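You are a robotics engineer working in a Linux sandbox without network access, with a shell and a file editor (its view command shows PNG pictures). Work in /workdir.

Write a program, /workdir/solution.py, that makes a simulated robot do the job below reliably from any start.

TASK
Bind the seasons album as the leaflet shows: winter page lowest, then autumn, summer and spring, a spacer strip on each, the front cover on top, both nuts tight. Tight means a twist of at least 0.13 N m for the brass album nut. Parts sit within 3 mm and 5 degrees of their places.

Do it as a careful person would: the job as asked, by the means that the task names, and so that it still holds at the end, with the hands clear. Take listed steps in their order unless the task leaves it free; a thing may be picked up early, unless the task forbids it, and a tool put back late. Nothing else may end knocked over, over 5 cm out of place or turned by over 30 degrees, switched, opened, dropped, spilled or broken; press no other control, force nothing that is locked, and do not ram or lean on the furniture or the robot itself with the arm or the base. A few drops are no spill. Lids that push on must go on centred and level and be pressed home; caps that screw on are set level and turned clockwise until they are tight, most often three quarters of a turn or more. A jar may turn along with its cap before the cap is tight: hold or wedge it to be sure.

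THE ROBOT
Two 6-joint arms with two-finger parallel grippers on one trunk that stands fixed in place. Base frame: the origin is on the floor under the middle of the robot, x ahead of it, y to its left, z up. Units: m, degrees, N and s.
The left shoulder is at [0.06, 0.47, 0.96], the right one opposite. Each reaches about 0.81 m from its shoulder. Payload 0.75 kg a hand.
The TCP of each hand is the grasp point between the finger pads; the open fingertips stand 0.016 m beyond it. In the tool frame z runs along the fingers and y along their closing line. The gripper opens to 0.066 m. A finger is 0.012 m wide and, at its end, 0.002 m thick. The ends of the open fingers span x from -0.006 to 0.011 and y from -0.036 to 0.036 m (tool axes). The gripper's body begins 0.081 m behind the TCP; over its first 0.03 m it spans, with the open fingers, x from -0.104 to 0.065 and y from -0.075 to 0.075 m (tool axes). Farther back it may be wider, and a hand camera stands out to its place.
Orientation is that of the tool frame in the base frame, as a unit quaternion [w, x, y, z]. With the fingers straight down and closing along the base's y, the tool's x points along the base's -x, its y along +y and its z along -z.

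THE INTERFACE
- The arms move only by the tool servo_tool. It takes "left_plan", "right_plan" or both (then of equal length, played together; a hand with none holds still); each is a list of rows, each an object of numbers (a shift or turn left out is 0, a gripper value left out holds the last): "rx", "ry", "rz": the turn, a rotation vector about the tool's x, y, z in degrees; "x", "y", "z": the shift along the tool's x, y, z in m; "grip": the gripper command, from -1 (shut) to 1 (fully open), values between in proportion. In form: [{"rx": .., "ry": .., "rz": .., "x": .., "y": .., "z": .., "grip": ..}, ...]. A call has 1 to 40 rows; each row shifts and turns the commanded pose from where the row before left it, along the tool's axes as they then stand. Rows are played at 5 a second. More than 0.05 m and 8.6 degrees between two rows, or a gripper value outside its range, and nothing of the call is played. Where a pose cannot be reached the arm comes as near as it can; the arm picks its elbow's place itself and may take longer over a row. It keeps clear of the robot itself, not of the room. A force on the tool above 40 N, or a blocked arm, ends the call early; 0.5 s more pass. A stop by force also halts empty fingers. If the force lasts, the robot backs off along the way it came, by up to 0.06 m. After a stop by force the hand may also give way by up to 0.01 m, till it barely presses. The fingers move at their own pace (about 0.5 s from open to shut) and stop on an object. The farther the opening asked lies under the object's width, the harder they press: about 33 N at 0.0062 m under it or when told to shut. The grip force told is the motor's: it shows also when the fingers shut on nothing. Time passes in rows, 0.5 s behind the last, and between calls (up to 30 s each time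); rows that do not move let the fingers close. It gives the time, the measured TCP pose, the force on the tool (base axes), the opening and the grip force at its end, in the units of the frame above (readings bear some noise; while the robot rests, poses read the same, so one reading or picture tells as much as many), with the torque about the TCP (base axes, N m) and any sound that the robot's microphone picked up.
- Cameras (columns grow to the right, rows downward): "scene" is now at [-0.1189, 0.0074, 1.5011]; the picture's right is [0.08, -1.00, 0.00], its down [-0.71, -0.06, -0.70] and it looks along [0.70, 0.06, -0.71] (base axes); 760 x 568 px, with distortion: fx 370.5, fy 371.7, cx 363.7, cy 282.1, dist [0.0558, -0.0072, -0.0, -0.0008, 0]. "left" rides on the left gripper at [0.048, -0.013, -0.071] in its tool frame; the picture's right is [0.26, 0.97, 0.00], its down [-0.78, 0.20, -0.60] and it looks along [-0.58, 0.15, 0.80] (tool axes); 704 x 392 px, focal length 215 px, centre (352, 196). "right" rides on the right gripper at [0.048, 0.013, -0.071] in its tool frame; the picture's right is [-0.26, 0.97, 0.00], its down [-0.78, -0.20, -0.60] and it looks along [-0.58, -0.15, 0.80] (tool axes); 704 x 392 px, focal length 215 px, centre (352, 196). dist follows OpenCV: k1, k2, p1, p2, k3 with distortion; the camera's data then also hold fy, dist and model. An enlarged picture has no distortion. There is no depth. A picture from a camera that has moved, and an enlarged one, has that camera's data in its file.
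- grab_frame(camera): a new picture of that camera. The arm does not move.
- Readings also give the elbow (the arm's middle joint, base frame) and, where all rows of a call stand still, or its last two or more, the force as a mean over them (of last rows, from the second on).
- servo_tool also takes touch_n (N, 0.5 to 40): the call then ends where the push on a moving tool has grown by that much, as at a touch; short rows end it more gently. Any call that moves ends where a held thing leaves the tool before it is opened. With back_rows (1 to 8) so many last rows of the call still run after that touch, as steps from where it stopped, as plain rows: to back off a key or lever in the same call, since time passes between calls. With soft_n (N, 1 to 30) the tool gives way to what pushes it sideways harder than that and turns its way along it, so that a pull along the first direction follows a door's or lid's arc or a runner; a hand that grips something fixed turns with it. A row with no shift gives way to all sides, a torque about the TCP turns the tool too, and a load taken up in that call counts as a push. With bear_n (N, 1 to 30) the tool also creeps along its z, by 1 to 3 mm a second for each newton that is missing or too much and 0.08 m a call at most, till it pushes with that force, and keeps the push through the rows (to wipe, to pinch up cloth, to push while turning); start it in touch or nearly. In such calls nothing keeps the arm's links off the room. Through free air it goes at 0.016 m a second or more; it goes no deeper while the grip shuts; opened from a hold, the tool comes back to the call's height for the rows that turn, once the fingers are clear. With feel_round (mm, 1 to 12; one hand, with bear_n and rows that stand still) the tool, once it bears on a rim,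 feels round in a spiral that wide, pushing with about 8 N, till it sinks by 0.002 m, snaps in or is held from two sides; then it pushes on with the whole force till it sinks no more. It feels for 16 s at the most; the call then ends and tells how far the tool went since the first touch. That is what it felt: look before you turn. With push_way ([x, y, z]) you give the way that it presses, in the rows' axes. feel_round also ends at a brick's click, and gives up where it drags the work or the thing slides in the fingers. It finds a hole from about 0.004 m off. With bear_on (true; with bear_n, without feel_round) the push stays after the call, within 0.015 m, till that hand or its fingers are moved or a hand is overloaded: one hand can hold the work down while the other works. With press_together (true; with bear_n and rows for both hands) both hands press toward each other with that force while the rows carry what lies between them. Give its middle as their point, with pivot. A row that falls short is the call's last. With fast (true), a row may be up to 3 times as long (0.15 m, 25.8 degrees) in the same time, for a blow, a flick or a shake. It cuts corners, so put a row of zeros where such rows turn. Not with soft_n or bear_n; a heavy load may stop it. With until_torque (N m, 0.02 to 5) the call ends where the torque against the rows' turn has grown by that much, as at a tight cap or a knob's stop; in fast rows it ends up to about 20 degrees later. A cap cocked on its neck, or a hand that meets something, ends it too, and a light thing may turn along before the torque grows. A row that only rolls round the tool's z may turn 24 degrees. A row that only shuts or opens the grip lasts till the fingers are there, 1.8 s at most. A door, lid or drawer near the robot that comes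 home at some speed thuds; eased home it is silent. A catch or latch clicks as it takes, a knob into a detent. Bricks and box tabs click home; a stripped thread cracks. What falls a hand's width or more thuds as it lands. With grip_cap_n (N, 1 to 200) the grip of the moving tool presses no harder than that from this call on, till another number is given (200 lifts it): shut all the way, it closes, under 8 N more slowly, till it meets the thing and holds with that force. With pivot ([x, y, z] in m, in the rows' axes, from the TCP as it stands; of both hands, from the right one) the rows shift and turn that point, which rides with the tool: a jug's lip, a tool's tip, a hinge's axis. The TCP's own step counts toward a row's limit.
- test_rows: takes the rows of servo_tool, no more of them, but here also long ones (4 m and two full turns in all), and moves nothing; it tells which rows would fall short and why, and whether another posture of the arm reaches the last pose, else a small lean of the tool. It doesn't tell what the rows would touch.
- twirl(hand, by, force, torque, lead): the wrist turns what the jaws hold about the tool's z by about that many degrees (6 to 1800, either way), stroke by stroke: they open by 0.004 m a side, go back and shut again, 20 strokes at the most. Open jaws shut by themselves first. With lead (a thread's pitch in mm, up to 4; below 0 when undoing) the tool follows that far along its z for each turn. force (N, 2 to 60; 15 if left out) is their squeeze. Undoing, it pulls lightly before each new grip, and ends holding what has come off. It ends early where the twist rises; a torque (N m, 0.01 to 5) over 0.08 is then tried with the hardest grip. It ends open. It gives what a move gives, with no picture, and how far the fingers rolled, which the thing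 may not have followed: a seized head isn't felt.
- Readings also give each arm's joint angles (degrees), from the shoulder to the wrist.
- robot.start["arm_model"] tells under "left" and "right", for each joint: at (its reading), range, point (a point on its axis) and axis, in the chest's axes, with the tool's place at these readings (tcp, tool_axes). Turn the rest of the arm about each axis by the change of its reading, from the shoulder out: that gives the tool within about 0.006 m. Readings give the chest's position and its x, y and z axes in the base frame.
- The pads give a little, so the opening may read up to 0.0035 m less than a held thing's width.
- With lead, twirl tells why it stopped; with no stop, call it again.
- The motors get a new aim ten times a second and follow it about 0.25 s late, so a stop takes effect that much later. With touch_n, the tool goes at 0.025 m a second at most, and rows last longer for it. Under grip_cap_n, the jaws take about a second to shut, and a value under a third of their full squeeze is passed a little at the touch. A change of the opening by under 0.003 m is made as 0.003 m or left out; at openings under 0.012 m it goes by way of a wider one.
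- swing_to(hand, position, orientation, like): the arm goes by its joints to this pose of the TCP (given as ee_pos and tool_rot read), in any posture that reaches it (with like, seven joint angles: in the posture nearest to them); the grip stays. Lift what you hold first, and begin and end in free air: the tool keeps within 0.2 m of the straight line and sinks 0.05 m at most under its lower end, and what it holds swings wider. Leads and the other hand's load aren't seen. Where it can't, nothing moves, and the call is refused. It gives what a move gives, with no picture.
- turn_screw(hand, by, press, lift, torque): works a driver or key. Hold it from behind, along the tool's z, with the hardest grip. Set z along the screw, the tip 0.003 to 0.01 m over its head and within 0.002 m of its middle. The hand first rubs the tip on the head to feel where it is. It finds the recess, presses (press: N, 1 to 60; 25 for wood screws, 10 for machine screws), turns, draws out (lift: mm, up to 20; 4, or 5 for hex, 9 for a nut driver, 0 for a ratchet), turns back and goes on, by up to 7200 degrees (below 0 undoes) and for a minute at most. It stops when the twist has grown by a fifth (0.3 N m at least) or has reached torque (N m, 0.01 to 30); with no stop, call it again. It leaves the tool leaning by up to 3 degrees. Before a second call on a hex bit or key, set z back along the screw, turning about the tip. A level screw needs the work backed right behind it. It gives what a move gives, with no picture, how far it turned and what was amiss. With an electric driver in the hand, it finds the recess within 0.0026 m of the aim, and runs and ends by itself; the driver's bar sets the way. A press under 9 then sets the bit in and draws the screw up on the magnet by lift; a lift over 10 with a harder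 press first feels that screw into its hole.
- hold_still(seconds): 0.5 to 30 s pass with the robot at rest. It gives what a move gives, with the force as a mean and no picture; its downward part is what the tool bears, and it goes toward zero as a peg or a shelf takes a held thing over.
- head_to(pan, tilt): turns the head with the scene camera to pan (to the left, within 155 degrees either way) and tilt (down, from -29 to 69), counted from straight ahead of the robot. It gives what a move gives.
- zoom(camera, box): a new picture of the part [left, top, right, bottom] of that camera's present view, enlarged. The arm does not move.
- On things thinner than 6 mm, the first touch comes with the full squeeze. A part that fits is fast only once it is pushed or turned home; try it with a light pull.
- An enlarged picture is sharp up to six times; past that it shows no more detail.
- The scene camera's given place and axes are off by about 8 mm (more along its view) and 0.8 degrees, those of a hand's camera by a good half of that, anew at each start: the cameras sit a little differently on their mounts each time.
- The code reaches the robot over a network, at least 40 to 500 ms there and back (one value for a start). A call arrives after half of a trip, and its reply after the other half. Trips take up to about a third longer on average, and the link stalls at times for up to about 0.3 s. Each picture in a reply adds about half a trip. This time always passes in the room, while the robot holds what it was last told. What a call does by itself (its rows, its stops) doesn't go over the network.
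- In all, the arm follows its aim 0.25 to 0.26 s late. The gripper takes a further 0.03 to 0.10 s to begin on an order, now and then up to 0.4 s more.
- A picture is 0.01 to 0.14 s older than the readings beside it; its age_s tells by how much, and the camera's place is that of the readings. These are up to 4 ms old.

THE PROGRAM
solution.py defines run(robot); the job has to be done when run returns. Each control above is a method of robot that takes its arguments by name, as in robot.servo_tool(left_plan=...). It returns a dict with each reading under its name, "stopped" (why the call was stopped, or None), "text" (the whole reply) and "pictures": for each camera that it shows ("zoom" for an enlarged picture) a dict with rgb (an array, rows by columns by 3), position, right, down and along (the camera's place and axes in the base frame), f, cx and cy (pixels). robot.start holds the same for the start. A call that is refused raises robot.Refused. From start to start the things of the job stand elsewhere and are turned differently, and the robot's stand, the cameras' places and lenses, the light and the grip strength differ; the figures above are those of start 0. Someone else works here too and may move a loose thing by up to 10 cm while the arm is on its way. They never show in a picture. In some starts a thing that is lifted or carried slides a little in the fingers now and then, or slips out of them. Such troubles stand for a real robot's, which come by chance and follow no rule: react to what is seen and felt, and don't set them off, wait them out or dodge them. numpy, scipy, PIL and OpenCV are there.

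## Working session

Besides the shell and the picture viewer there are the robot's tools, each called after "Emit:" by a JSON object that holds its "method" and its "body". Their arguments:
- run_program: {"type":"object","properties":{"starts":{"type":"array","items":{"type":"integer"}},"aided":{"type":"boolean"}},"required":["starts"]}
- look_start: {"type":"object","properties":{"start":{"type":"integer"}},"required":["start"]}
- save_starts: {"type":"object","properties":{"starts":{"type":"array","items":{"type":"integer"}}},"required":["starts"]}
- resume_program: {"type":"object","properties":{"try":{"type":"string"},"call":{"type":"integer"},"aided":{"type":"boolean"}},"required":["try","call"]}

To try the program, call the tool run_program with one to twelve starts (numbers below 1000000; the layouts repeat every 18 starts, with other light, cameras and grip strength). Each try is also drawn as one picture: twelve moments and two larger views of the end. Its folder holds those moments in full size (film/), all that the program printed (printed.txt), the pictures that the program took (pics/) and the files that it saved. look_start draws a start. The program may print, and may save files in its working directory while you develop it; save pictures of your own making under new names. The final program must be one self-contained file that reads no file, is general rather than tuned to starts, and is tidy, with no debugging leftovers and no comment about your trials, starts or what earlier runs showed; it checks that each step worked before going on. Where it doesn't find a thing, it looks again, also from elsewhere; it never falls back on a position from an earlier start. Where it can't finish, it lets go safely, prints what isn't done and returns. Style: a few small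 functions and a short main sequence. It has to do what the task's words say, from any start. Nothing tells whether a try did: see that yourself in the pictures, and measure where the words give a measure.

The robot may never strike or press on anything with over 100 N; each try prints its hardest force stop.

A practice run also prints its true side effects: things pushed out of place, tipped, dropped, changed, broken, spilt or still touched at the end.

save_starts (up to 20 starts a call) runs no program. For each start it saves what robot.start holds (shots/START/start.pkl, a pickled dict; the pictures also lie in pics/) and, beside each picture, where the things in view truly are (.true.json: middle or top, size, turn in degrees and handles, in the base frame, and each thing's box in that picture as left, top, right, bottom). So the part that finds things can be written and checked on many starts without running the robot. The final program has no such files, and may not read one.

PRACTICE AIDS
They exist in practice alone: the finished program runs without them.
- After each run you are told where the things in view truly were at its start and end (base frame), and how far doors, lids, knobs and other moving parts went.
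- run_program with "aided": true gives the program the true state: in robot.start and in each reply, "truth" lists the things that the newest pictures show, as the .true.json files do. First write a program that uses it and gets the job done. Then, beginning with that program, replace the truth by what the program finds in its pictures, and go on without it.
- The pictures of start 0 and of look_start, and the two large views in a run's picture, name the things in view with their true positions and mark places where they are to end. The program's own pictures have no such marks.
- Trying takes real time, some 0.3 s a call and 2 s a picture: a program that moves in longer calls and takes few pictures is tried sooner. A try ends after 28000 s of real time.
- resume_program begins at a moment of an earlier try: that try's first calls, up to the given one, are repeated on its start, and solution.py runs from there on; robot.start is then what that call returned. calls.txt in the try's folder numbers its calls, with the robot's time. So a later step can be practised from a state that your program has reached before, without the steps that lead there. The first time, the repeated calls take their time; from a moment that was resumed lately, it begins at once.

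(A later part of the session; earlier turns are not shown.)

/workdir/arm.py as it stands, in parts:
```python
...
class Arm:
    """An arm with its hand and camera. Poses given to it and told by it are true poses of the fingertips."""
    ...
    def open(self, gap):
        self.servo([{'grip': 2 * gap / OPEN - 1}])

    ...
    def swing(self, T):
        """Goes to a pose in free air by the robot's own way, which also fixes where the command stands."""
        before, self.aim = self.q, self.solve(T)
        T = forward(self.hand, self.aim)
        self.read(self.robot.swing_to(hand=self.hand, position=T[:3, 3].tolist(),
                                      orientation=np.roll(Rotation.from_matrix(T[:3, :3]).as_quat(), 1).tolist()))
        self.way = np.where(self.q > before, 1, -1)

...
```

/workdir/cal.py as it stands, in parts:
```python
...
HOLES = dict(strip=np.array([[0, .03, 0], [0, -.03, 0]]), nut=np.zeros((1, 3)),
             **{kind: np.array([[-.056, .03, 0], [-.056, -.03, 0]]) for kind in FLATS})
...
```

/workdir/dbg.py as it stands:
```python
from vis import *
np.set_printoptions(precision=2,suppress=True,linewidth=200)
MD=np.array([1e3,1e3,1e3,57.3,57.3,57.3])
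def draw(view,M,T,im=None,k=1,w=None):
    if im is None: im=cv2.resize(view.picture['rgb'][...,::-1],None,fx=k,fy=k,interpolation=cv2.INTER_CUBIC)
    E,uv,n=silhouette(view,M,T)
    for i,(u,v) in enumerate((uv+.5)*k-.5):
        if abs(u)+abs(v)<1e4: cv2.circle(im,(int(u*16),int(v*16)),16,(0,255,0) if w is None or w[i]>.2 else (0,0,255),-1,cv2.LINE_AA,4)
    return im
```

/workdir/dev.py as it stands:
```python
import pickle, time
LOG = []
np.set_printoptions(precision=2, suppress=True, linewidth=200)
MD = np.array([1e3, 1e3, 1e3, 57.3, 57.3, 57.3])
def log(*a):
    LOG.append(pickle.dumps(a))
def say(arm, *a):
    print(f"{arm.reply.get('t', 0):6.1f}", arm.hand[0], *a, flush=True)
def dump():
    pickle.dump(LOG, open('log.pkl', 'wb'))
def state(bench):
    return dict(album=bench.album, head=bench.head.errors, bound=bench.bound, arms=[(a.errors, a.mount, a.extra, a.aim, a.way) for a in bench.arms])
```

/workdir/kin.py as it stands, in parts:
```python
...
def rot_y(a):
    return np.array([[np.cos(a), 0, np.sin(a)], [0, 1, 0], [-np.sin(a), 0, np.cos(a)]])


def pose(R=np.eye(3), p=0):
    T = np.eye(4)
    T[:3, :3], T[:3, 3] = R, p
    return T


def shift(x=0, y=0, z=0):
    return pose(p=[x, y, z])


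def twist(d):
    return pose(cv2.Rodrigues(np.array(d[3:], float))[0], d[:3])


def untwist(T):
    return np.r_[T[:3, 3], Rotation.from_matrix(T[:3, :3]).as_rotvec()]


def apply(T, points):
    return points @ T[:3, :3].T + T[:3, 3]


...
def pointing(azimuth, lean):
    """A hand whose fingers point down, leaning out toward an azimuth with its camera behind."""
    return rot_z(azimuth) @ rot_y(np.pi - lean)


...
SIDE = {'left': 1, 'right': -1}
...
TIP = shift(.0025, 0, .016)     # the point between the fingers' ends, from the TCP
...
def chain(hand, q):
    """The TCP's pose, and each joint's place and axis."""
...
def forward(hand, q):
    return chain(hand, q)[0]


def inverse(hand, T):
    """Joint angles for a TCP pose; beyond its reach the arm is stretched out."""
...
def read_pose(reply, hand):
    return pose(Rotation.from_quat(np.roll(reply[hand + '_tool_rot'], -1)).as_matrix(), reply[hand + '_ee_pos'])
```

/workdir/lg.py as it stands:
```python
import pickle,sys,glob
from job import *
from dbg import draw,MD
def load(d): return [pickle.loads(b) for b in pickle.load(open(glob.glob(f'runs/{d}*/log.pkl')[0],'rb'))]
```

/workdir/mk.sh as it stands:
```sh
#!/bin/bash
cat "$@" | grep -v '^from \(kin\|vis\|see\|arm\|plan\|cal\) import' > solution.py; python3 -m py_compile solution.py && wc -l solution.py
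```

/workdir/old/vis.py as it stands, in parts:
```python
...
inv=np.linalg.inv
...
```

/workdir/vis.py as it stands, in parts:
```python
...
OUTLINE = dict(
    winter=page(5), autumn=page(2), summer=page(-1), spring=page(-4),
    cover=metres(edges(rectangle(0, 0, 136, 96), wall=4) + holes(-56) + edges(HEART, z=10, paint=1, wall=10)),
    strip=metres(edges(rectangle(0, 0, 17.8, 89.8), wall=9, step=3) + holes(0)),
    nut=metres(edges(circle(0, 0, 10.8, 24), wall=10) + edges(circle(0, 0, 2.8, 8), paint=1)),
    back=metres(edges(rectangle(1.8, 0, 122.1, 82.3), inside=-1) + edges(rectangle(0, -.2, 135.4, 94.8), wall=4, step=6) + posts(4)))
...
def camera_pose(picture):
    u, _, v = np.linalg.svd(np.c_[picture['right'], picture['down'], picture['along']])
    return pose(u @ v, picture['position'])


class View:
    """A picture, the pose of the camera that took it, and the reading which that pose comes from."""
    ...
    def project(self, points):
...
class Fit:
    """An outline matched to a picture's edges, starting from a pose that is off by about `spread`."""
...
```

View /workdir/v/a.png

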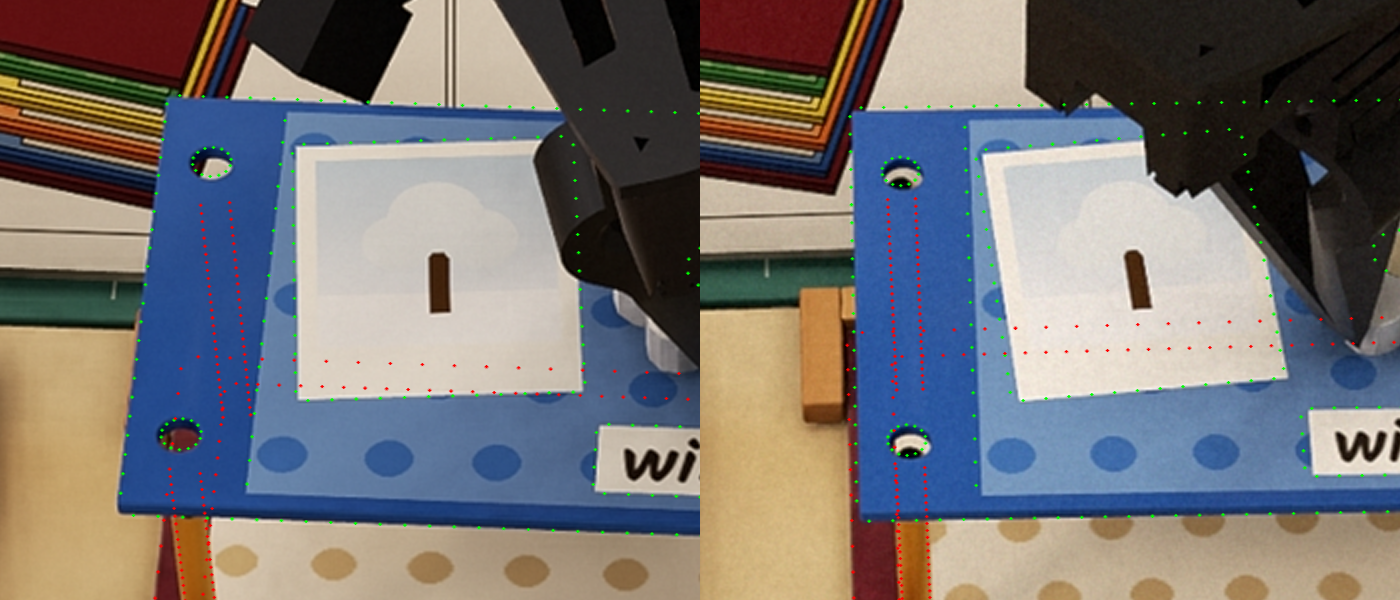

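```bash
cd /workdir && cat > exp.py <<'E'
def run(robot):
    arms=[Arm(robot,h) for h in SIDE]
    U={};out=[]
    for a in arms:
        a.swing(pose(pointing(-.7*SIDE[a.hand],.35),[.47,.13*SIDE[a.hand],.88]));U[a.hand]=a.aim.copy()
    base={h:u.copy() for h,u in U.items()}
    def note(tag,r):
        out.append((tag,r['t'],{a.hand:(np.degrees(U[a.hand]-base[a.hand]),np.degrees(inverse(a.hand,read_pose(r,a.hand))-base[a.hand]),r[a.hand+'_joint angles'],r[a.hand+'_wrist_force']) for a in arms}))
    def go(tag,path):
        plans={}
        for a in arms:
            rows=[]
            for d in path:
                u=base[a.hand]+np.radians(d);step=untwist(inv(forward(a.hand,U[a.hand]))@forward(a.hand,u));U[a.hand]=u
                rows.append(dict(zip(('x','y','z','rx','ry','rz'),map(float,np.r_[step[:3],np.degrees(step[3:])]))))
            plans[a.hand+'_plan']=rows
        note(tag,robot.servo_tool(**plans))
    try:
        for s in (.5,.5,3): note('hold',robot.hold_still(seconds=s))
        z=np.zeros(6)
        for _ in range(3): go('zero',[z,z])
        one=np.ones(6)
        go('up',[one*k*.4 for k in range(1,6)])
        for s in (.5,3): note('hold',robot.hold_still(seconds=s))
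        for _ in range(3): go('zero',[one*2]*2)
        for k in range(1,7): go('step+',[one*(2+.1*k)])
        for k in range(1,18): go('step-',[one*(2.6-.1*k)])
        go('slowdown',[one*(.9-.1*k) for k in range(1,21)])
        for _ in range(2): go('zero',[one*-1.1]*2)
        go('slowup',[one*(-1.1+.1*k) for k in range(1,32)])
        for _ in range(2): go('zero',[one*2]*2)
        for j in range(6):
            e=np.eye(6)[j]
            for k in (.3,.6): go(f'j{j}',[one*2+(np.arange(6)<j)*.6+e*k])
        for pre in (1,-1,1,-1):
            go('pre',[one*pre,one*2*pre])
            go('dither',[one*1.2*(-1)**(k//2)*(1-k/24) for k in range(25)])
        for pre in (1,-1):
            go('pre',[one*pre,one*2*pre])
            go('dither1',[one*1.5*(-1)**k*(1-k/20) for k in range(21)])
    finally:
        pickle.dump(out,open('exp.pkl','wb'))
E
./mk.sh kin.py dev.py vis.py arm.py exp.py
```

```text
570 solution.py
```

Emit:
{"method": "run_program", "body": {"starts": [10]}}

```text
start 10: the program crashed; ended at 68 s after 57 calls; force stops 0; side effects: none; picture: runs/012_start10/film.png
truly, at the start (base frame, m): winter page middle [0.294, 0.285, 0.763], turned -90.0 degrees; spacer strip middle [0.406, -0.185, 0.753], turned -90.0 degrees; autumn page middle [0.406, 0.12, 0.763], turned -90.0 degrees; spacer strip middle [0.406, -0.24, 0.753], turned -90.0 degrees; summer page middle [0.406, 0.285, 0.763], turned -90.0 degrees; spacer strip middle [0.406, -0.295, 0.753], turned -90.0 degrees; spring page middle [0.294, -0.22, 0.763], turned -90.0 degrees; spacer strip middle [0.406, -0.35, 0.753], turned -90.0 degrees; album front cover middle [0.294, 0.12, 0.764], turned -90.0 degrees; brass album nut middle [0.304, -0.34, 0.754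], turned -90.0 degrees; brass album nut middle [0.304, -0.4, 0.754], turned -90.0 degrees; album board middle [0.346, -0.05, 0.748], turned -90.0 degrees; album back cover middle [0.406, -0.05, 0.782], turned -90.0 degrees; album leaflet middle [0.574, 0.01, 0.876], turned -90.0 degrees; word stamp middle [0.52, -0.28, 0.777], turned -90.0 degrees; craft mat middle [0.57, -0.03, 0.741], turned -90.0 degrees
truly, at the end (base frame, m): winter page middle [0.294, 0.285, 0.763], turned -90.0 degrees; spacer strip middle [0.406, -0.185, 0.753], turned -90.0 degrees; autumn page middle [0.406, 0.12, 0.763], turned -90.0 degrees; spacer strip middle [0.406, -0.24, 0.753], turned -90.0 degrees; summer page middle [0.406, 0.285, 0.763], turned -90.0 degrees; spacer strip middle [0.406, -0.295, 0.753], turned -90.0 degrees; spring page middle [0.294, -0.22, 0.763], turned -90.0 degrees; spacer strip middle [0.406, -0.35, 0.753], turned -90.0 degrees; album front cover middle [0.294, 0.12, 0.764], turned -90.0 degrees; brass album nut middle [0.304, -0.34, 0.754], turned -90.0 degrees; brass album nut middle [0.304, -0.4, 0.754], turned -90.0 degrees; album back cover middle [0.406, -0.05, 0.782], turned -90.0 degrees; album board middle [0.346, -0.05, 0.748], turned -90.0 degrees; album leaflet middle [0.574, 0.01, 0.876], turned -90.0 degrees; word stamp middle [0.52, -0.28, 0.777], turned -90.0 degrees; craft mat middle [0.57, -0.03, 0.741], turned -90.0 degrees
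Traceback (most recent call last):
  File "solution.py", line 565, in run
    go('dither',[one*1.2*(-1)**(k//2)*(1-k/24) for k in range(25)])
    ~~^^^^^^^^^^^^^^^^^^^^^^^^^^^^^^^^^^^^^^^^^^^^^^^^^^^^^^^^^^^^^
  File "solution.py", line 545, in go
    note(tag,robot.servo_tool(**plans))
             ~~~~~~~~~~~~~~~~^^^^^^^^^
Refused: row 3 steps farther than a row can; nothing moved
```

```bash
cd /workdir && python3 - <<'E'
import pickle,glob,numpy as np
o=pickle.load(open(sorted(glob.glob('runs/*/exp.pkl'))[-1],'rb'))
f=lambda v:' '.join('%5.2f'%x for x in v)
for tag,t,d in o: print('%-8s u%5.1f'%(tag,d['left'][0][0]),'L',f(d['left'][0]-d['left'][1]),' R',f(d['right'][0]-d['right'][1]))
E
```

```text
hold     u  0.0 L  0.18 -0.57 -0.18 -0.16 -0.44  0.43  R -0.20 -0.52 -0.37  0.03  0.10 -0.37
hold     u  0.0 L  0.18 -0.58 -0.19 -0.16 -0.41  0.43  R -0.19 -0.53 -0.40  0.03  0.14 -0.36
hold     u  0.0 L  0.18 -0.65 -0.16 -0.16 -0.38  0.42  R -0.23 -0.57 -0.45  0.14  0.08 -0.45
zero     u  0.0 L  0.18 -0.66 -0.17 -0.16 -0.36  0.42  R -0.22 -0.57 -0.48  0.13  0.11 -0.44
zero     u  0.0 L  0.17 -0.66 -0.19 -0.15 -0.34  0.41  R -0.22 -0.55 -0.53  0.13  0.15 -0.44
zero     u  0.0 L  0.17 -0.66 -0.20 -0.15 -0.32  0.41  R -0.21 -0.56 -0.56  0.13  0.19 -0.43
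up       u  2.0 L  0.42 -0.44 -0.29 -0.03  0.20  0.41  R  0.18 -0.45 -0.21  0.36  0.29 -0.03
hold     u  2.0 L  0.39 -0.63 -0.26 -0.03 -0.01  0.41  R  0.17 -0.49 -0.18  0.31  0.20 -0.01
hold     u  2.0 L  0.34 -0.72 -0.21 -0.11 -0.11  0.42  R  0.19 -0.54 -0.36  0.19  0.22  0.08
zero     u  2.0 L  0.33 -0.73 -0.24 -0.11 -0.07  0.41  R  0.17 -0.54 -0.42  0.19  0.26  0.07
zero     u  2.0 L  0.33 -0.71 -0.29 -0.11 -0.04  0.40  R  0.15 -0.60 -0.31  0.29  0.08 -0.02
zero     u  2.0 L  0.32 -0.72 -0.31 -0.11 -0.00  0.39  R  0.13 -0.54 -0.39  0.29  0.11 -0.03
step+    u  2.1 L  0.35 -0.56 -0.34 -0.04  0.27  0.44  R  0.22 -0.63 -0.29  0.13 -0.15  0.16
step+    u  2.2 L  0.29 -0.54 -0.27 -0.04  0.10  0.44  R  0.27 -0.50 -0.49  0.29  0.32  0.19
step+    u  2.3 L  0.38 -0.54 -0.16 -0.16  0.10  0.55  R  0.30 -0.47 -0.37  0.19  0.05  0.33
step+    u  2.4 L  0.38 -0.52 -0.06 -0.09  0.03  0.56  R  0.41 -0.42 -0.26  0.10  0.11  0.52
step+    u  2.5 L  0.53 -0.43 -0.31 -0.19  0.20  0.73  R  0.32 -0.41 -0.26  0.08  0.09  0.49
step+    u  2.6 L  0.45 -0.60 -0.16 -0.15  0.03  0.68  R  0.24 -0.37 -0.30  0.31  0.15 -0.03
step-    u  2.5 L  0.28 -0.57 -0.49 -0.33 -0.13  0.60  R  0.14 -0.71 -0.37  0.12 -0.21 -0.07
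step-    u  2.4 L  0.13 -0.82 -0.39 -0.10 -0.31  0.36  R  0.04 -0.85 -0.40 -0.03 -0.45 -0.19
step-    u  2.3 L  0.04 -0.82 -0.67 -0.20  0.03  0.28  R -0.04 -0.89 -0.62 -0.20  0.12  0.19
step-    u  2.2 L -0.02 -1.00 -0.61  0.02  0.17  0.14  R -0.16 -1.04 -0.56  0.04 -0.31  0.11
step-    u  2.1 L -0.13 -1.09 -0.73 -0.03 -0.03  0.01  R -0.29 -1.18 -0.54  0.04 -0.64 -0.07
step-    u  2.0 L -0.17 -1.16 -0.76 -0.19 -0.13  0.00  R -0.34 -1.23 -0.71  0.19 -0.21 -0.15
step-    u  1.9 L -0.20 -1.24 -0.86 -0.03  0.08  0.18  R -0.31 -1.39 -0.49  0.17 -0.35 -0.17
step-    u  1.8 L -0.21 -1.35 -0.82 -0.18 -0.40  0.04  R -0.23 -1.44 -0.58  0.07 -0.41 -0.09
step-    u  1.7 L -0.20 -1.43 -0.80 -0.11 -0.35 -0.04  R -0.28 -1.54 -0.68  0.06 -0.29 -0.15
step-    u  1.6 L -0.27 -1.57 -0.73  0.32 -0.44 -0.16  R -0.25 -1.60 -0.79 -0.07 -0.07  0.01
step-    u  1.5 L -0.25 -1.61 -0.85 -0.12 -0.19 -0.08  R -0.18 -1.71 -0.64 -0.22 -0.42  0.10
step-    u  1.4 L -0.26 -1.69 -0.96 -0.15  0.20 -0.13  R -0.26 -1.76 -0.73 -0.13 -0.13  0.07
step-    u  1.3 L -0.23 -1.82 -0.68 -0.16 -0.20 -0.05  R -0.19 -1.86 -0.53 -0.35 -0.40  0.08
step-    u  1.2 L -0.30 -1.95 -0.62  0.18 -0.44 -0.13  R -0.22 -1.94 -0.49 -0.21 -0.11 -0.03
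step-    u  1.1 L -0.34 -1.95 -0.74  0.07 -0.25 -0.20  R -0.23 -2.00 -0.53 -0.48 -0.27  0.05
step-    u  1.0 L -0.20 -2.06 -0.76 -0.16 -0.32  0.02  R -0.22 -2.10 -0.52  0.15 -0.47 -0.00
step-    u  0.9 L -0.25 -2.10 -0.85 -0.23 -0.23 -0.05  R -0.29 -1.97 -0.54  0.01  0.10  0.10
slowdown u -1.1 L -0.16 -2.11 -0.61 -0.38 -0.42  0.02  R -0.38 -2.25 -0.40  0.10 -0.66 -0.13
zero     u -1.1 L -0.13 -2.06 -0.66 -0.44 -0.29  0.04  R -0.39 -2.21 -0.42  0.15 -0.58 -0.17
zero     u -1.1 L -0.14 -2.07 -0.57 -0.44 -0.38  0.03  R -0.38 -2.22 -0.34  0.15 -0.65 -0.17
slowup   u  2.0 L  0.31 -0.57  0.07  0.11 -0.24  0.21  R  0.32 -0.51 -0.04 -0.09 -0.31  0.37
zero     u  2.0 L  0.31 -0.57  0.01  0.11 -0.17  0.21  R  0.31 -0.51 -0.09 -0.11 -0.27  0.47
zero     u  2.0 L  0.29 -0.57 -0.04  0.11 -0.13  0.19  R  0.30 -0.51 -0.12 -0.11 -0.23  0.46
j0       u  2.3 L  0.23 -0.65  0.11  0.12 -0.34 -0.14  R  0.39 -0.59 -0.09 -0.13 -0.40  0.11
j0       u  2.6 L  0.09 -0.61 -0.04  0.32 -0.19 -0.22  R  0.10 -0.67  0.02  0.37 -0.28 -0.25
j1       u  2.6 L  0.10 -0.57  0.02  0.32  0.01 -0.21  R  0.17 -0.54 -0.19 -0.02 -0.30  0.02
j1       u  2.6 L  0.11 -0.54 -0.11  0.08  0.23 -0.16  R  0.15 -0.50 -0.13 -0.02 -0.10  0.00
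j2       u  2.6 L  0.11 -0.75 -0.21 -0.01 -0.14 -0.06  R  0.13 -0.51 -0.44  0.05  0.37 -0.04
j2       u  2.6 L  0.10 -0.79  0.01 -0.04  0.10 -0.20  R  0.12 -0.47 -0.48 -0.30  0.03  0.26
j3       u  2.6 L  0.11 -0.78 -0.06  0.24  0.15 -0.02  R  0.13 -0.54 -0.43  0.09 -0.10  0.21
j3       u  2.6 L  0.07 -0.82 -0.04  0.02  0.04 -0.13  R  0.09 -0.52 -0.49  0.30 -0.01 -0.14
j4       u  2.6 L  0.10 -0.77 -0.27 -0.09  0.37 -0.03  R  0.14 -0.54 -0.47  0.02  0.38 -0.03
j4       u  2.6 L  0.03 -0.75 -0.37 -0.10  0.13 -0.32  R  0.10 -0.66 -0.27  0.07  0.33 -0.15
j5       u  2.6 L  0.02 -0.74 -0.42 -0.10  0.17 -0.02  R  0.09 -0.65 -0.30  0.07  0.36  0.15
j5       u  2.6 L  0.01 -0.74 -0.44 -0.10  0.19  0.27  R  0.07 -0.62 -0.39  0.27  0.39 -0.05
pre      u  2.0 L  0.31 -1.42 -0.18 -0.02  0.10 -0.03  R  0.26 -1.18 -0.26  0.33  0.09 -0.07
```

```bash
cd /workdir && python3 - <<'E'
import pickle,glob,numpy as np
from kin import *
o=pickle.load(open(sorted(glob.glob('runs/*/exp.pkl'))[-1],'rb'))
f=lambda v:' '.join('%6.2f'%x for x in v)
h='right'
base=inverse(h,pose(pointing(-.7*SIDE[h],.35),[.47,.13*SIDE[h],.88])@inv(TIP))
for tag,t,d in o[:26]:
    u,q,j,F=d[h];A=forward(h,base+np.radians(u));B=forward(h,base+np.radians(q))
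    print('%-6s %5.1f'%(tag,t),f(np.degrees(base)+q),'|',*j,'|',f((B-A)[:3,3]*1e3),f(np.degrees(untwist(B@inv(A))[3:])),F)
E
```

```text
hold     4.5  39.80  26.67  87.65   0.21  46.42  -0.27 | 39.8 26.7 0.0 87.6 0.1 46.5 -0.2 |  -2.90  -0.08  -6.89  -0.43   0.67  -0.13 [0.4, 2.1, 2.2]
hold     5.6  39.79  26.67  87.68   0.21  46.38  -0.28 | 39.8 26.7 0.0 87.6 0.1 46.5 -0.2 |  -2.90  -0.18  -7.09  -0.43   0.67  -0.13 [0.3, 0.3, 1.8]
hold     9.3  39.83  26.71  87.73   0.10  46.44  -0.19 | 39.8 26.8 0.0 87.7 0.1 46.5 -0.2 |  -3.30  -0.48  -7.79  -0.58   0.74  -0.15 [-0.2, 1.3, 2.0]
zero    10.3  39.82  26.72  87.77   0.11  46.40  -0.20 | 39.8 26.8 0.0 87.7 0.1 46.5 -0.2 |  -3.30  -0.58  -7.99  -0.58   0.74  -0.15 [-0.7, 1.1, 2.1]
zero    11.3  39.82  26.70  87.81   0.11  46.37  -0.20 | 39.8 26.8 0.0 87.7 0.1 46.5 -0.3 |  -3.40  -0.68  -8.09  -0.58   0.74  -0.15 [0.4, 0.6, 1.7]
zero    12.3  39.81  26.71  87.85   0.11  46.33  -0.21 | 39.8 26.8 0.0 87.7 0.1 46.5 -0.3 |  -3.40  -0.78  -8.29  -0.58   0.74  -0.15 [-0.2, 0.5, 2.0]
up      14.0  41.42  28.60  89.49   1.88  48.23   1.39 | 41.4 28.7 0.0 89.4 2.0 48.4 1.2 |   0.92  -2.56  -4.91  -0.48   0.07  -0.05 [0.9, 0.4, 2.7]
hold    15.1  41.43  28.64  89.47   1.93  48.32   1.37 | 41.4 28.7 0.0 89.4 2.0 48.4 1.2 |   0.62  -2.56  -5.21  -0.52   0.17  -0.04 [0.2, -0.2, 3.3]
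hold    18.7  41.41  28.69  89.64   2.05  48.30   1.27 | 41.4 28.7 0.0 89.6 2.0 48.4 1.3 |  -0.28  -3.16  -6.61  -0.59   0.39  -0.03 [1.4, 0.8, 2.3]
zero    19.7  41.43  28.68  89.70   2.05  48.25   1.29 | 41.4 28.7 0.0 89.6 2.0 48.4 1.3 |  -0.48  -3.16  -6.81  -0.59   0.39  -0.03 [-0.2, 0.4, 2.7]
zero    20.7  41.45  28.75  89.60   1.95  48.43   1.38 | 41.4 28.8 0.0 89.6 2.0 48.4 1.3 |  -0.58  -3.26  -7.01  -0.74   0.46  -0.03 [0.4, -0.5, 2.2]
zero    21.8  41.47  28.69  89.68   1.95  48.41   1.39 | 41.5 28.8 0.0 89.6 2.0 48.4 1.3 |  -0.88  -3.36  -6.91  -0.74   0.46  -0.03 [0.9, -0.3, 2.4]
step+   22.6  41.48  28.88  89.68   2.21  48.77   1.29 | 41.5 28.9 0.0 89.7 2.2 48.8 1.3 |  -0.99  -3.89  -7.30  -0.82   0.70   0.01 [-2.8, -2.6, 2.3]
step+   23.4  41.53  28.84  89.97   2.15  48.40   1.37 | 41.5 28.9 0.0 89.9 2.2 48.5 1.3 |   0.10  -4.13  -6.80  -0.67   0.29   0.04 [1.8, 1.1, 2.3]
step+   24.2  41.60  28.92  89.95   2.35  48.77   1.33 | 41.6 29.0 0.0 89.9 2.4 48.8 1.3 |  -0.01  -4.25  -6.10  -0.70   0.42   0.11 [-0.5, -2.3, 2.5]
step+   25.1  41.59  28.96  89.95   2.54  48.80   1.24 | 41.6 29.0 0.0 90.0 2.4 48.8 1.3 |   1.19  -4.17  -5.01  -0.52   0.28   0.13 [1.2, 0.2, 3.6]
step+   25.9  41.78  29.06  90.04   2.66  48.93   1.37 | 41.8 29.1 0.0 90.1 2.6 48.9 1.4 |   0.59  -3.58  -4.93  -0.51   0.30   0.19 [1.3, -0.1, 2.1]
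step+   26.7  41.96  29.11  90.19   2.53  48.96   1.98 | 41.9 29.2 0.0 90.1 2.6 49.1 1.9 |   0.49  -3.48  -4.75  -0.55   0.21  -0.12 [0.5, -0.8, 2.7]
step-   27.7  41.96  29.36  90.16   2.62  49.22   1.93 | 42.0 29.4 0.0 90.1 2.6 49.3 1.9 |  -2.11  -3.98  -8.33  -0.93   0.90  -0.15 [-3.0, -3.7, 1.7]
step-   28.5  41.96  29.40  90.09   2.67  49.37   1.95 | 42.0 29.4 0.0 90.1 2.6 49.4 1.9 |  -3.91  -3.87  -9.91  -1.09   1.32  -0.22 [-4.3, -4.5, 0.2]
step-   29.4  41.94  29.33  90.21   2.74  48.70   1.47 | 42.0 29.4 0.0 90.1 2.7 48.9 1.4 |  -4.21  -2.65 -11.00  -0.82   1.12   0.12 [-1.7, -0.8, -0.2]
step-   30.2  41.96  29.39  90.05   2.40  49.03   1.44 | 42.0 29.4 0.0 90.0 2.4 49.1 1.4 |  -5.60  -3.23 -12.40  -1.32   1.39   0.31 [-4.6, -3.7, 0.3]
step-   31.1  41.99  29.43  89.93   2.30  49.25   1.53 | 41.9 29.4 0.0 89.9 2.3 49.2 1.4 |  -7.29  -3.19 -13.80  -1.58   1.76   0.26 [-5.3, -3.3, -1.8]
step-   32.1  41.94  29.37  89.99   2.05  48.72   1.51 | 41.9 29.4 0.0 89.9 2.1 48.9 1.4 |  -6.98  -2.86 -14.81  -1.52   1.51   0.29 [-2.4, -1.9, -1.2]
step-   32.9  41.81  29.44  89.67   1.97  48.77   1.43 | 41.8 29.4 0.0 89.8 2.0 48.6 1.4 |  -6.46  -2.61 -15.23  -1.56   1.60   0.23 [-0.4, 0.2, 0.1]
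step-   33.8  41.63  29.39  89.66   1.97  48.73   1.25 | 41.6 29.4 0.0 89.7 2.0 48.7 1.1 |  -6.74  -3.46 -16.25  -1.64   1.80   0.19 [-3.5, -2.8, -3.1]
```

```bash
cd /workdir && cat > exp.py <<'E'
def run(robot):
    arms=[Arm(robot,h) for h in SIDE]
    U={};out=[]
    for a in arms:
        a.swing(pose(pointing(-.7*SIDE[a.hand],.35),[.47,.13*SIDE[a.hand],.88]));U[a.hand]=a.aim.copy()
    base={h:u.copy() for h,u in U.items()};cur=np.zeros(6)
    def note(tag,r):
        out.append((tag,{h:u.copy() for h,u in U.items()},{k:v for k,v in r.items() if k not in('pictures',)}))
    def go(tag,steps,**kw):
        plans={}
        for a in arms:
            rows=[]
            for d in steps:
                u=U[a.hand]+np.radians(d);step=untwist(inv(forward(a.hand,U[a.hand]))@forward(a.hand,u));U[a.hand]=u
                rows.append(dict(zip(('x','y','z','rx','ry','rz'),map(float,np.r_[step[:3],np.degrees(step[3:])]))))
            plans[a.hand+'_plan']=rows
        note(tag,robot.servo_tool(**plans,**kw))
    def hold(s=.5): note('hold',robot.hold_still(seconds=s))
    one=np.ones(6);E=np.eye(6)
    try:
        go('up',[one*.4]*5);hold()
        for k in range(4): go('tiny',[one*.005])
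        hold()
        for k in range(4): go('step',[one*.1]);hold()
        for k in range(5): go('pitch+',[E[4]*.1])
        for k in range(9): go('pitch-',[E[4]*-.1])
        for k in range(5): go('sh+',[E[1]*.1])
        for k in range(4): go('sh+slow',[E[1]*.025]*4)
        for k in range(5): go('all slow',[one*.02]*10)
        for k in range(4): go('ease',[one*d for d in (.3,.3,.3,.2,.13,.08,.05,.03,.02,.01)])
        for k in range(4): go('still',[one*.3]*3+[one*0]*4)
        for k in range(4): go('touch',[one*-.5]*2,touch_n=30)
        for k in range(3):
            go('dither',[one*.9*(-1)**(k//2)*(1-k/24)*(.5 if k==0 else 1) for k in range(24)])
    finally:
        pickle.dump(out,open('exp.pkl','wb'))
E
./mk.sh kin.py dev.py vis.py arm.py exp.py
cat > e2.py <<'E'
import pickle,glob,sys,numpy as np
from kin import *
def fine(r,h):
    T=read_pose(r,h);q=inverse(h,T);j=np.radians(np.delete(r[h+'_joint angles'],2));j=j*np.sign(j*q+1e-12)
    def res(q):
        A,p,_=chain(h,q);return np.r_[(A-T)[:3,3]/5e-5,untwist(inv(T)@A)[3:]/6e-4,(p[2]-r[h+'_elbow'])/2e-4,(abs(q)-abs(j))/8e-4]
    s=least_squares(res,q,x_scale=1e-3);return s.x,s.fun
if __name__=='__main__':
    o=pickle.load(open(sorted(glob.glob('runs/*/exp.pkl'))[-1],'rb'))
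    f=lambda v:' '.join('%5.2f'%x for x in v);F=[]
    for tag,U,r in o:
        s=''
        for h in SIDE: q,fun=fine(r,h);F.append(fun);s+=' | '+f(np.degrees(U[h]-q))
        print('%-8s %4.1f'%(tag,r['t']),s)
    print(f(np.mean(F,0)),'\n',f(np.std(F,0)))
E
```

```text
564 solution.py
```

Emit:
{"method": "run_program", "body": {"starts": [10]}}

```text
start 10: the program ran to its end; ended at 93 s after 60 calls; force stops 1, the hardest at 40 N; side effects: none; picture: runs/013_start10/film.png
truly, at the start (base frame, m): winter page middle [0.294, 0.285, 0.763], turned -90.0 degrees; spacer strip middle [0.406, -0.185, 0.753], turned -90.0 degrees; autumn page middle [0.406, 0.12, 0.763], turned -90.0 degrees; spacer strip middle [0.406, -0.24, 0.753], turned -90.0 degrees; summer page middle [0.406, 0.285, 0.763], turned -90.0 degrees; spacer strip middle [0.406, -0.295, 0.753], turned -90.0 degrees; spring page middle [0.294, -0.22, 0.763], turned -90.0 degrees; spacer strip middle [0.406, -0.35, 0.753], turned -90.0 degrees; album front cover middle [0.294, 0.12, 0.764], turned -90.0 degrees; brass album nut middle [0.304, -0.34, 0.754], turned -90.0 degrees; brass album nut middle [0.304, -0.4, 0.754], turned -90.0 degrees; album board middle [0.346, -0.05, 0.748], turned -90.0 degrees; album back cover middle [0.406, -0.05, 0.782], turned -90.0 degrees; album leaflet middle [0.574, 0.01, 0.876], turned -90.0 degrees; word stamp middle [0.52, -0.28, 0.777], turned -90.0 degrees; craft mat middle [0.57, -0.03, 0.741], turned -90.0 degrees
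truly, at the end (base frame, m): winter page middle [0.294, 0.285, 0.763], turned -90.0 degrees; spacer strip middle [0.406, -0.185, 0.753], turned -90.0 degrees; autumn page middle [0.406, 0.12, 0.763], turned -90.0 degrees; spacer strip middle [0.406, -0.24, 0.753], turned -90.0 degrees; summer page middle [0.403, 0.298, 0.763], turned -94.0 degrees; spacer strip middle [0.406, -0.295, 0.753], turned -90.0 degrees; spring page middle [0.281, -0.227, 0.763], turned -76.0 degrees; spacer strip middle [0.406, -0.35, 0.753], turned -90.0 degrees; album front cover middle [0.294, 0.12, 0.764], turned -90.0 degrees; brass album nut middle [0.304, -0.34, 0.754], turned -90.0 degrees; brass album nut middle [0.304, -0.4, 0.754], turned -90.0 degrees; album board middle [0.346, -0.05, 0.748], turned -90.0 degrees; album back cover middle [0.406, -0.05, 0.782], turned -90.0 degrees; ink pad middle [0.57, 0.37, 0.748], turned -90.0 degrees; word stamp middle [0.52, -0.28, 0.777], turned -90.0 degrees; craft mat middle [0.57, -0.03, 0.741], turned -90.0 degrees
```

```bash
cd /workdir && python3 e2.py
```

```text
up        5.0  |  0.19 -0.41  0.12  0.25 -0.20 -0.02 |  0.50 -0.58  0.12 -0.16 -0.29  0.82
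hold      6.1  |  0.18 -0.52  0.03 -0.00 -0.22 -0.00 |  0.49 -0.59 -0.03 -0.19 -0.29  0.82
tiny      7.0  |  0.17 -0.52  0.03  0.00 -0.21 -0.00 |  0.45 -0.59 -0.06 -0.18 -0.27  0.80
tiny      7.8  |  0.17 -0.53  0.03  0.02 -0.24 -0.01 |  0.45 -0.57 -0.10 -0.18 -0.24  0.81
tiny      8.6  |  0.18 -0.52 -0.01  0.03 -0.20 -0.00 |  0.30 -0.61 -0.07 -0.21 -0.20  0.78
tiny      9.4  |  0.17 -0.55 -0.02  0.03 -0.17 -0.00 |  0.28 -0.64 -0.04 -0.15 -0.25  0.69
hold     10.5  |  0.16 -0.58 -0.03  0.04 -0.20 -0.01 |  0.28 -0.65 -0.07 -0.15 -0.24  0.69
step     11.4  |  0.28 -0.48  0.02 -0.08 -0.10  0.11 |  0.11 -0.53 -0.20  0.11 -0.03 -0.14
hold     12.5  |  0.26 -0.50 -0.01 -0.07 -0.10  0.10 |  0.10 -0.52 -0.28  0.13 -0.03 -0.17
step     13.3  |  0.36 -0.42 -0.20 -0.02  0.15  0.21 |  0.15 -0.46 -0.41  0.23  0.21 -0.24
hold     14.4  |  0.27 -0.42 -0.37 -0.01  0.26  0.23 |  0.09 -0.47 -0.46  0.21  0.25 -0.27
step     15.2  |  0.29 -0.35 -0.27 -0.14  0.33  0.29 |  0.17 -0.59 -0.36  0.16  0.06 -0.21
hold     16.4  |  0.27 -0.36 -0.32 -0.12  0.33  0.34 |  0.15 -0.63 -0.33  0.19  0.01 -0.24
step     17.2  |  0.08 -0.54 -0.19  0.11 -0.03 -0.05 |  0.21 -0.52 -0.48  0.25  0.34 -0.06
hold     18.3  |  0.07 -0.54 -0.22  0.10 -0.03 -0.05 |  0.19 -0.53 -0.54  0.24  0.40 -0.07
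pitch+   19.1  |  0.07 -0.55 -0.22  0.06  0.04 -0.04 |  0.19 -0.58 -0.51  0.02 -0.32 -0.02
pitch+   19.9  |  0.07 -0.56 -0.25  0.06  0.15 -0.04 |  0.19 -0.59 -0.50  0.02 -0.27 -0.02
pitch+   20.8  |  0.07 -0.57 -0.29  0.06  0.27 -0.03 |  0.18 -0.59 -0.49  0.02 -0.17 -0.03
pitch+   21.6  |  0.09 -0.60 -0.28 -0.25 -0.16  0.01 |  0.18 -0.59 -0.49  0.03 -0.07 -0.03
pitch+   22.4  |  0.09 -0.60 -0.28 -0.25 -0.06  0.01 |  0.17 -0.61 -0.48  0.03  0.05 -0.04
pitch-   23.3  |  0.09 -0.61 -0.29 -0.25 -0.15  0.01 |  0.15 -0.61 -0.48  0.02 -0.05 -0.04
pitch-   24.1  |  0.08 -0.61 -0.31 -0.25 -0.24  0.01 |  0.15 -0.62 -0.48  0.02 -0.14 -0.04
pitch-   24.9  |  0.09 -0.70 -0.29 -0.07 -0.26 -0.04 |  0.15 -0.63 -0.46  0.02 -0.24 -0.04
pitch-   25.7  |  0.09 -0.70 -0.30 -0.02 -0.23 -0.00 |  0.15 -0.64 -0.45  0.04 -0.35 -0.05
pitch-   26.6  |  0.09 -0.71 -0.31 -0.02 -0.33  0.00 |  0.14 -0.66 -0.41  0.03 -0.48 -0.06
pitch-   27.4  |  0.09 -0.72 -0.31 -0.02 -0.42  0.00 |  0.12 -0.68 -0.41  0.05 -0.46 -0.07
pitch-   28.2  |  0.08 -0.72 -0.33 -0.02 -0.51 -0.00 |  0.12 -0.68 -0.41  0.05 -0.56 -0.07
pitch-   29.0  |  0.06 -0.71 -0.34 -0.00 -0.06 -0.01 |  0.12 -0.69 -0.39  0.05 -0.65 -0.07
pitch-   29.8  |  0.06 -0.71 -0.37 -0.00 -0.12 -0.01 |  0.13 -0.70 -0.38  0.41 -0.25 -0.27
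sh+      30.7  |  0.07 -0.62 -0.38 -0.03  0.05 -0.02 |  0.10 -0.59 -0.40  0.25 -0.20 -0.33
sh+      31.5  |  0.06 -0.55 -0.36  0.01  0.25 -0.04 |  0.11 -0.54 -0.40  0.12 -0.19 -0.28
sh+      32.3  |  0.05 -0.47 -0.36  0.12 -0.03 -0.06 |  0.11 -0.45 -0.40  0.12 -0.18 -0.28
sh+      33.1  |  0.06 -0.41 -0.38  0.10 -0.02 -0.05 |  0.10 -0.59 -0.37  0.16 -0.25 -0.15
sh+      34.0  |  0.09 -0.33 -0.38  0.11  0.10 -0.03 |  0.10 -0.51 -0.39  0.13 -0.22 -0.10
sh+slow  35.4  |  0.05 -0.46 -0.49 -0.21  0.14 -0.03 |  0.11 -0.44 -0.40  0.12  0.03 -0.10
sh+slow  36.9  |  0.05 -0.38 -0.51 -0.21  0.15 -0.03 |  0.11 -0.37 -0.63  0.12  0.30 -0.09
sh+slow  38.3  |  0.07 -0.34 -0.47 -0.19  0.22 -0.03 |  0.09 -0.33 -0.65  0.15  0.20 -0.04
sh+slow  39.7  |  0.08 -0.25 -0.57 -0.21  0.38 -0.01 |  0.08 -0.24 -0.68  0.15  0.21 -0.05
all slow 42.3  |  0.25 -0.20 -0.49  0.06  0.24  0.18 |  0.26 -0.30 -0.51  0.12  0.12  0.13
all slow 45.0  |  0.19 -0.30 -0.73  0.06 -0.23  0.04 |  0.33 -0.15 -0.78  0.06  0.45  0.36
all slow 47.6  |  0.15 -0.15 -0.54  0.07 -0.29 -0.03 |  0.20 -0.23 -0.62  0.09  0.29  0.21
all slow 50.2  |  0.25 -0.03 -0.65  0.00  0.19  0.22 |  0.24 -0.11 -0.57  0.06  0.11  0.22
all slow 52.9  |  0.12 -0.09 -0.46  0.30 -0.30  0.09 |  0.21 -0.00 -0.56  0.03  0.12  0.10
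ease     55.5  |  0.06 -0.06 -0.29  0.23  0.04  0.03 |  0.13 -0.04 -0.45  0.32 -0.17 -0.23
ease     58.1  |  0.11  0.03 -0.53  0.34  0.10  0.09 |  0.16 -0.03 -0.54  0.16 -0.11 -0.04
ease     60.8  |  0.05 -0.08 -0.32  0.63  0.29 -0.25 |  0.16  0.03 -0.52  0.12  0.11  0.11
ease     63.4  |  1.42  1.04  1.01  1.33  0.61  0.76 |  0.25  0.02 -0.31  0.26  0.10 -0.05
still    65.4  |  2.29  1.96  1.87  1.97  1.08  0.76 |  1.12  0.89  0.52  0.81  0.72  0.07
still    67.5  |  3.11  2.87  2.74  2.53  1.31  0.86 |  1.98  1.80  1.24  0.98  0.95  0.66
still    68.5  |  3.99  3.86  3.58  3.39  2.00  1.49 |  2.86  2.74  2.05  1.76  1.76  1.32
still    70.5  |  4.90  4.76  4.48  4.17  2.73  1.96 |  3.71  3.56  2.95  2.51  2.23  1.40
touch    71.9  |  3.90  3.76  3.49  3.18  1.74  1.06 |  2.70  2.59  1.92  1.57  1.14  1.05
touch    73.3  |  3.72  2.86  3.02  2.85  2.19  1.68 |  2.53  1.69  1.87  1.42  1.57  1.25
touch    74.7  |  3.59  3.02  2.71  2.35  2.39  1.78 |  2.41  1.78  1.52  0.98  2.02  1.66
touch    76.2  |  3.34  2.90  2.77  2.03  2.17  1.61 |  2.36  1.84  1.36  0.92  1.82  1.66
dither   81.6  |  3.64  3.43  3.45  2.26  2.20  2.12 |  2.66  2.37  1.73  1.12  1.68  1.82
dither   87.0  |  3.77  3.85  3.32  2.59  2.14  1.94 |  2.63  2.82  1.83  1.23  1.98  1.78
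dither   92.5  |  3.75  3.86  3.34  2.54  2.02  1.88 |  2.75  2.55  1.93  1.25  1.98  1.77
 0.33  0.02 -0.26  0.05  0.61 -0.04 -0.90 -0.49  1.08 -0.25 -0.52 -0.01  0.06  0.16  0.06 
  0.27  0.31  0.22  1.00  0.92  0.63  1.31  1.51  1.43  0.70  0.63  0.67  0.68  0.70  0.85
```

```bash
cd /workdir && ls runs/011_start7/pics | grep -v json | tr '\n' ' '; echo; ls runs/011_start10/pics | grep -v json | tr '\n' ' '; cat > q3.py <<'E'
import cv2,sys,numpy as np
ims=[cv2.imread(f) for f in sys.argv[2:]];w=int(sys.argv[1]);h=max(i.shape[0]*w//i.shape[1] for i in ims)
ims=[cv2.resize(i,(w,i.shape[0]*w//i.shape[1]),interpolation=cv2.INTER_AREA) for i in ims];ims=[np.pad(i,((0,h-i.shape[0]),(0,0),(0,0))) for i in ims]
n=max(1,1500//w);ims+=[ims[0]*0]*(-len(ims)%n if len(ims)>n else 0)
cv2.imwrite('v/a.png',np.vstack([np.hstack(ims[k:k+n]) for k in range(0,len(ims),n)]))
E
```

```text
000_left.png 000_right.png 000_scene.png 003_zoom.png 004_zoom.png 005_zoom.png 006_zoom.png 010_left.png 014_left.png 017_left.png 021_left.png 024_left.png 028_left.png 031_left.png 036_right.png 040_right.png 043_right.png 047_right.png 050_right.png 054_right.png 057_right.png 060_zoom.png 062_zoom.png 066_left.png 073_left.png 075_left.png 078_left.png 086_zoom.png 088_left.png 091_left.png 097_zoom.png 098_zoom.png 099_zoom.png 103_right.png 110_right.png 113_right.png 122_zoom.png 123_zoom.png 127_left.png 139_left.png 141_left.png 144_left.png 154_zoom.png 156_left.png 158_left.png 
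000_left.png 000_right.png 000_scene.png 003_zoom.png 004_zoom.png 005_zoom.png 006_zoom.png 010_left.png 014_left.png 017_left.png 021_left.png 024_left.png 028_left.png 031_left.png 036_right.png 040_right.png 043_right.png 047_right.png 050_right.png 054_right.png 057_right.png 059_zoom.png 061_zoom.png 065_left.png 078_left.png 080_left.png 089_zoom.png 090_zoom.png 094_right.png 103_right.png 105_right.png 107_right.png 118_zoom.png 120_right.png 122_right.png 129_zoom.png 130_zoom.png 131_zoom.png 135_right.png 147_right.png 149_right.png 152_right.png 161_zoom.png 164_right.png 166_right.png 
```

```bash
cd /workdir && python3 q3.py 750 runs/011_start7/pics/097_zoom.png runs/011_start10/pics/129_zoom.png runs/011_start10/pics/120_right.png runs/011_start10/pics/122_right.png
```

```text
(no output)
```

View /workdir/v/a.png

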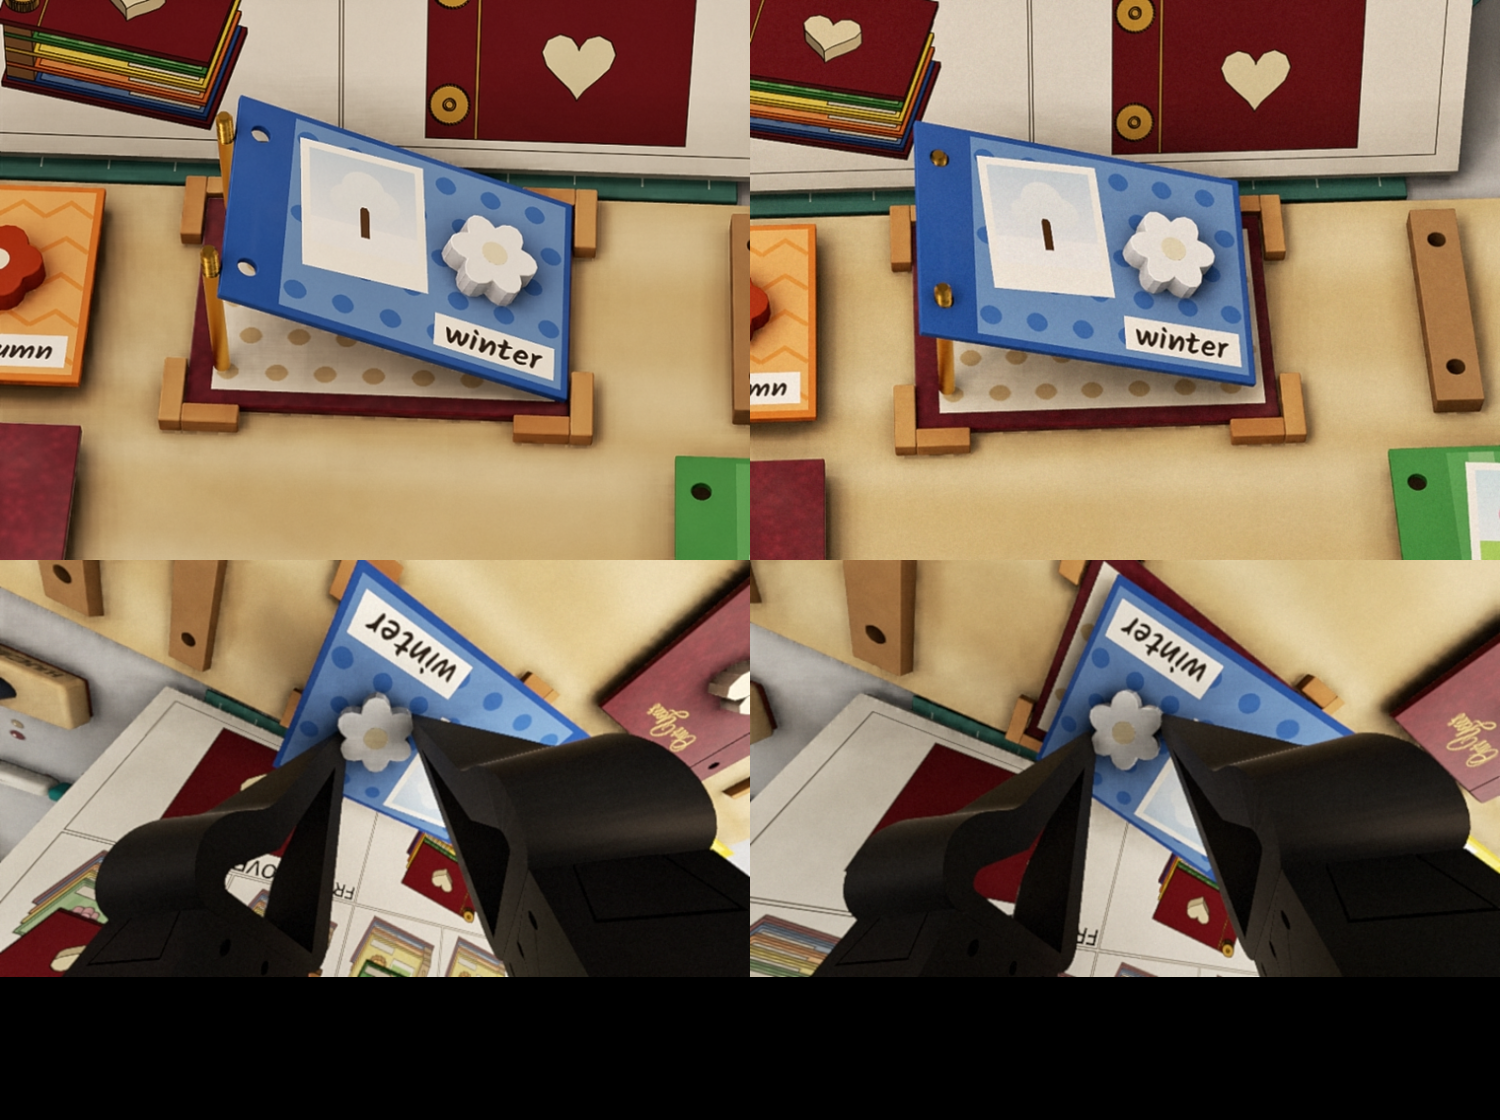

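```bash
cd /workdir && cat > q4.py <<'E'
from lg import *
import json
def pic(f):
    p=json.load(open(f.replace('.png','.json')));p['rgb']=cv2.imread(f)[...,::-1];return p
L=load('011_start10');st=[e for e in L if e[0]=='state'][0][1]
p=pic('runs/011_start10/pics/129_zoom.png');print({k:v for k,v in p.items() if k!='rgb'})
v=View(p,camera_pose(p)@twist(st['head']));A=st['album']
fs=[Fit(v,OUTLINE['winter'],A@shift(-.056,0,z)@pose(rot_y(np.radians(a)))@shift(.056),14) for a in range(5,30,3) for z in (.055,.06)]
f=max(fs,key=lambda f:f.match);print(f.match,untwist(inv(A)@f.T)*MD,apply(inv(A)@f.T,HOLES['winter'])*1e3)
b=Fit(v,OUTLINE['back'],A,10);print(b.match,untwist(inv(A)@b.T)*MD)
im=cv2.imread('runs/011_start10/pics/129_zoom.png');z=cv2.imread('runs/011_start10/pics/004_zoom.png')
c=v.project(apply(f.T,HOLES['winter'])).astype(int)
crop=lambda im,x,y:cv2.resize(im[y-30:y+30,x-30:x+30],None,fx=6,fy=6,interpolation=cv2.INTER_CUBIC)
p=pic('runs/011_start10/pics/004_zoom.png');w=View(p,camera_pose(p)@twist(st['head']));t=w.project(apply(A,HOLES['winter']+[0,0,.056])).astype(int)
print(norm(w.project(apply(A,np.array([0,0,.06])))-w.project(apply(A,np.array([.001,0,.06]))))*6,'px/mm')
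cv2.imwrite('v/a.png',np.hstack([crop(im,*c[0]),crop(im,*c[1]),crop(z,*t[0]),crop(z,*t[1])]))
E
python3 q4.py
```

```text
{'position': [-0.1386, -0.003, 1.4774], 'right': [-0.0439, -0.999, 0.0], 'down': [-0.8864, 0.039, -0.4612], 'along': [0.4608, -0.0203, -0.8873], 'f': 2402.9, 'cx': 307.3, 'cy': 737.3, 'age_s': 0.045}
0.692866448914801 [-3.24  3.24 37.02  4.42 19.21  0.74] [[-56.12  31.72  57.73]
 [-56.13 -28.09  53.06]]
0.28851800955108703 [-0.76 -0.75  1.88 -0.09  0.05  0.06]
16.90000538854734 px/mm
```

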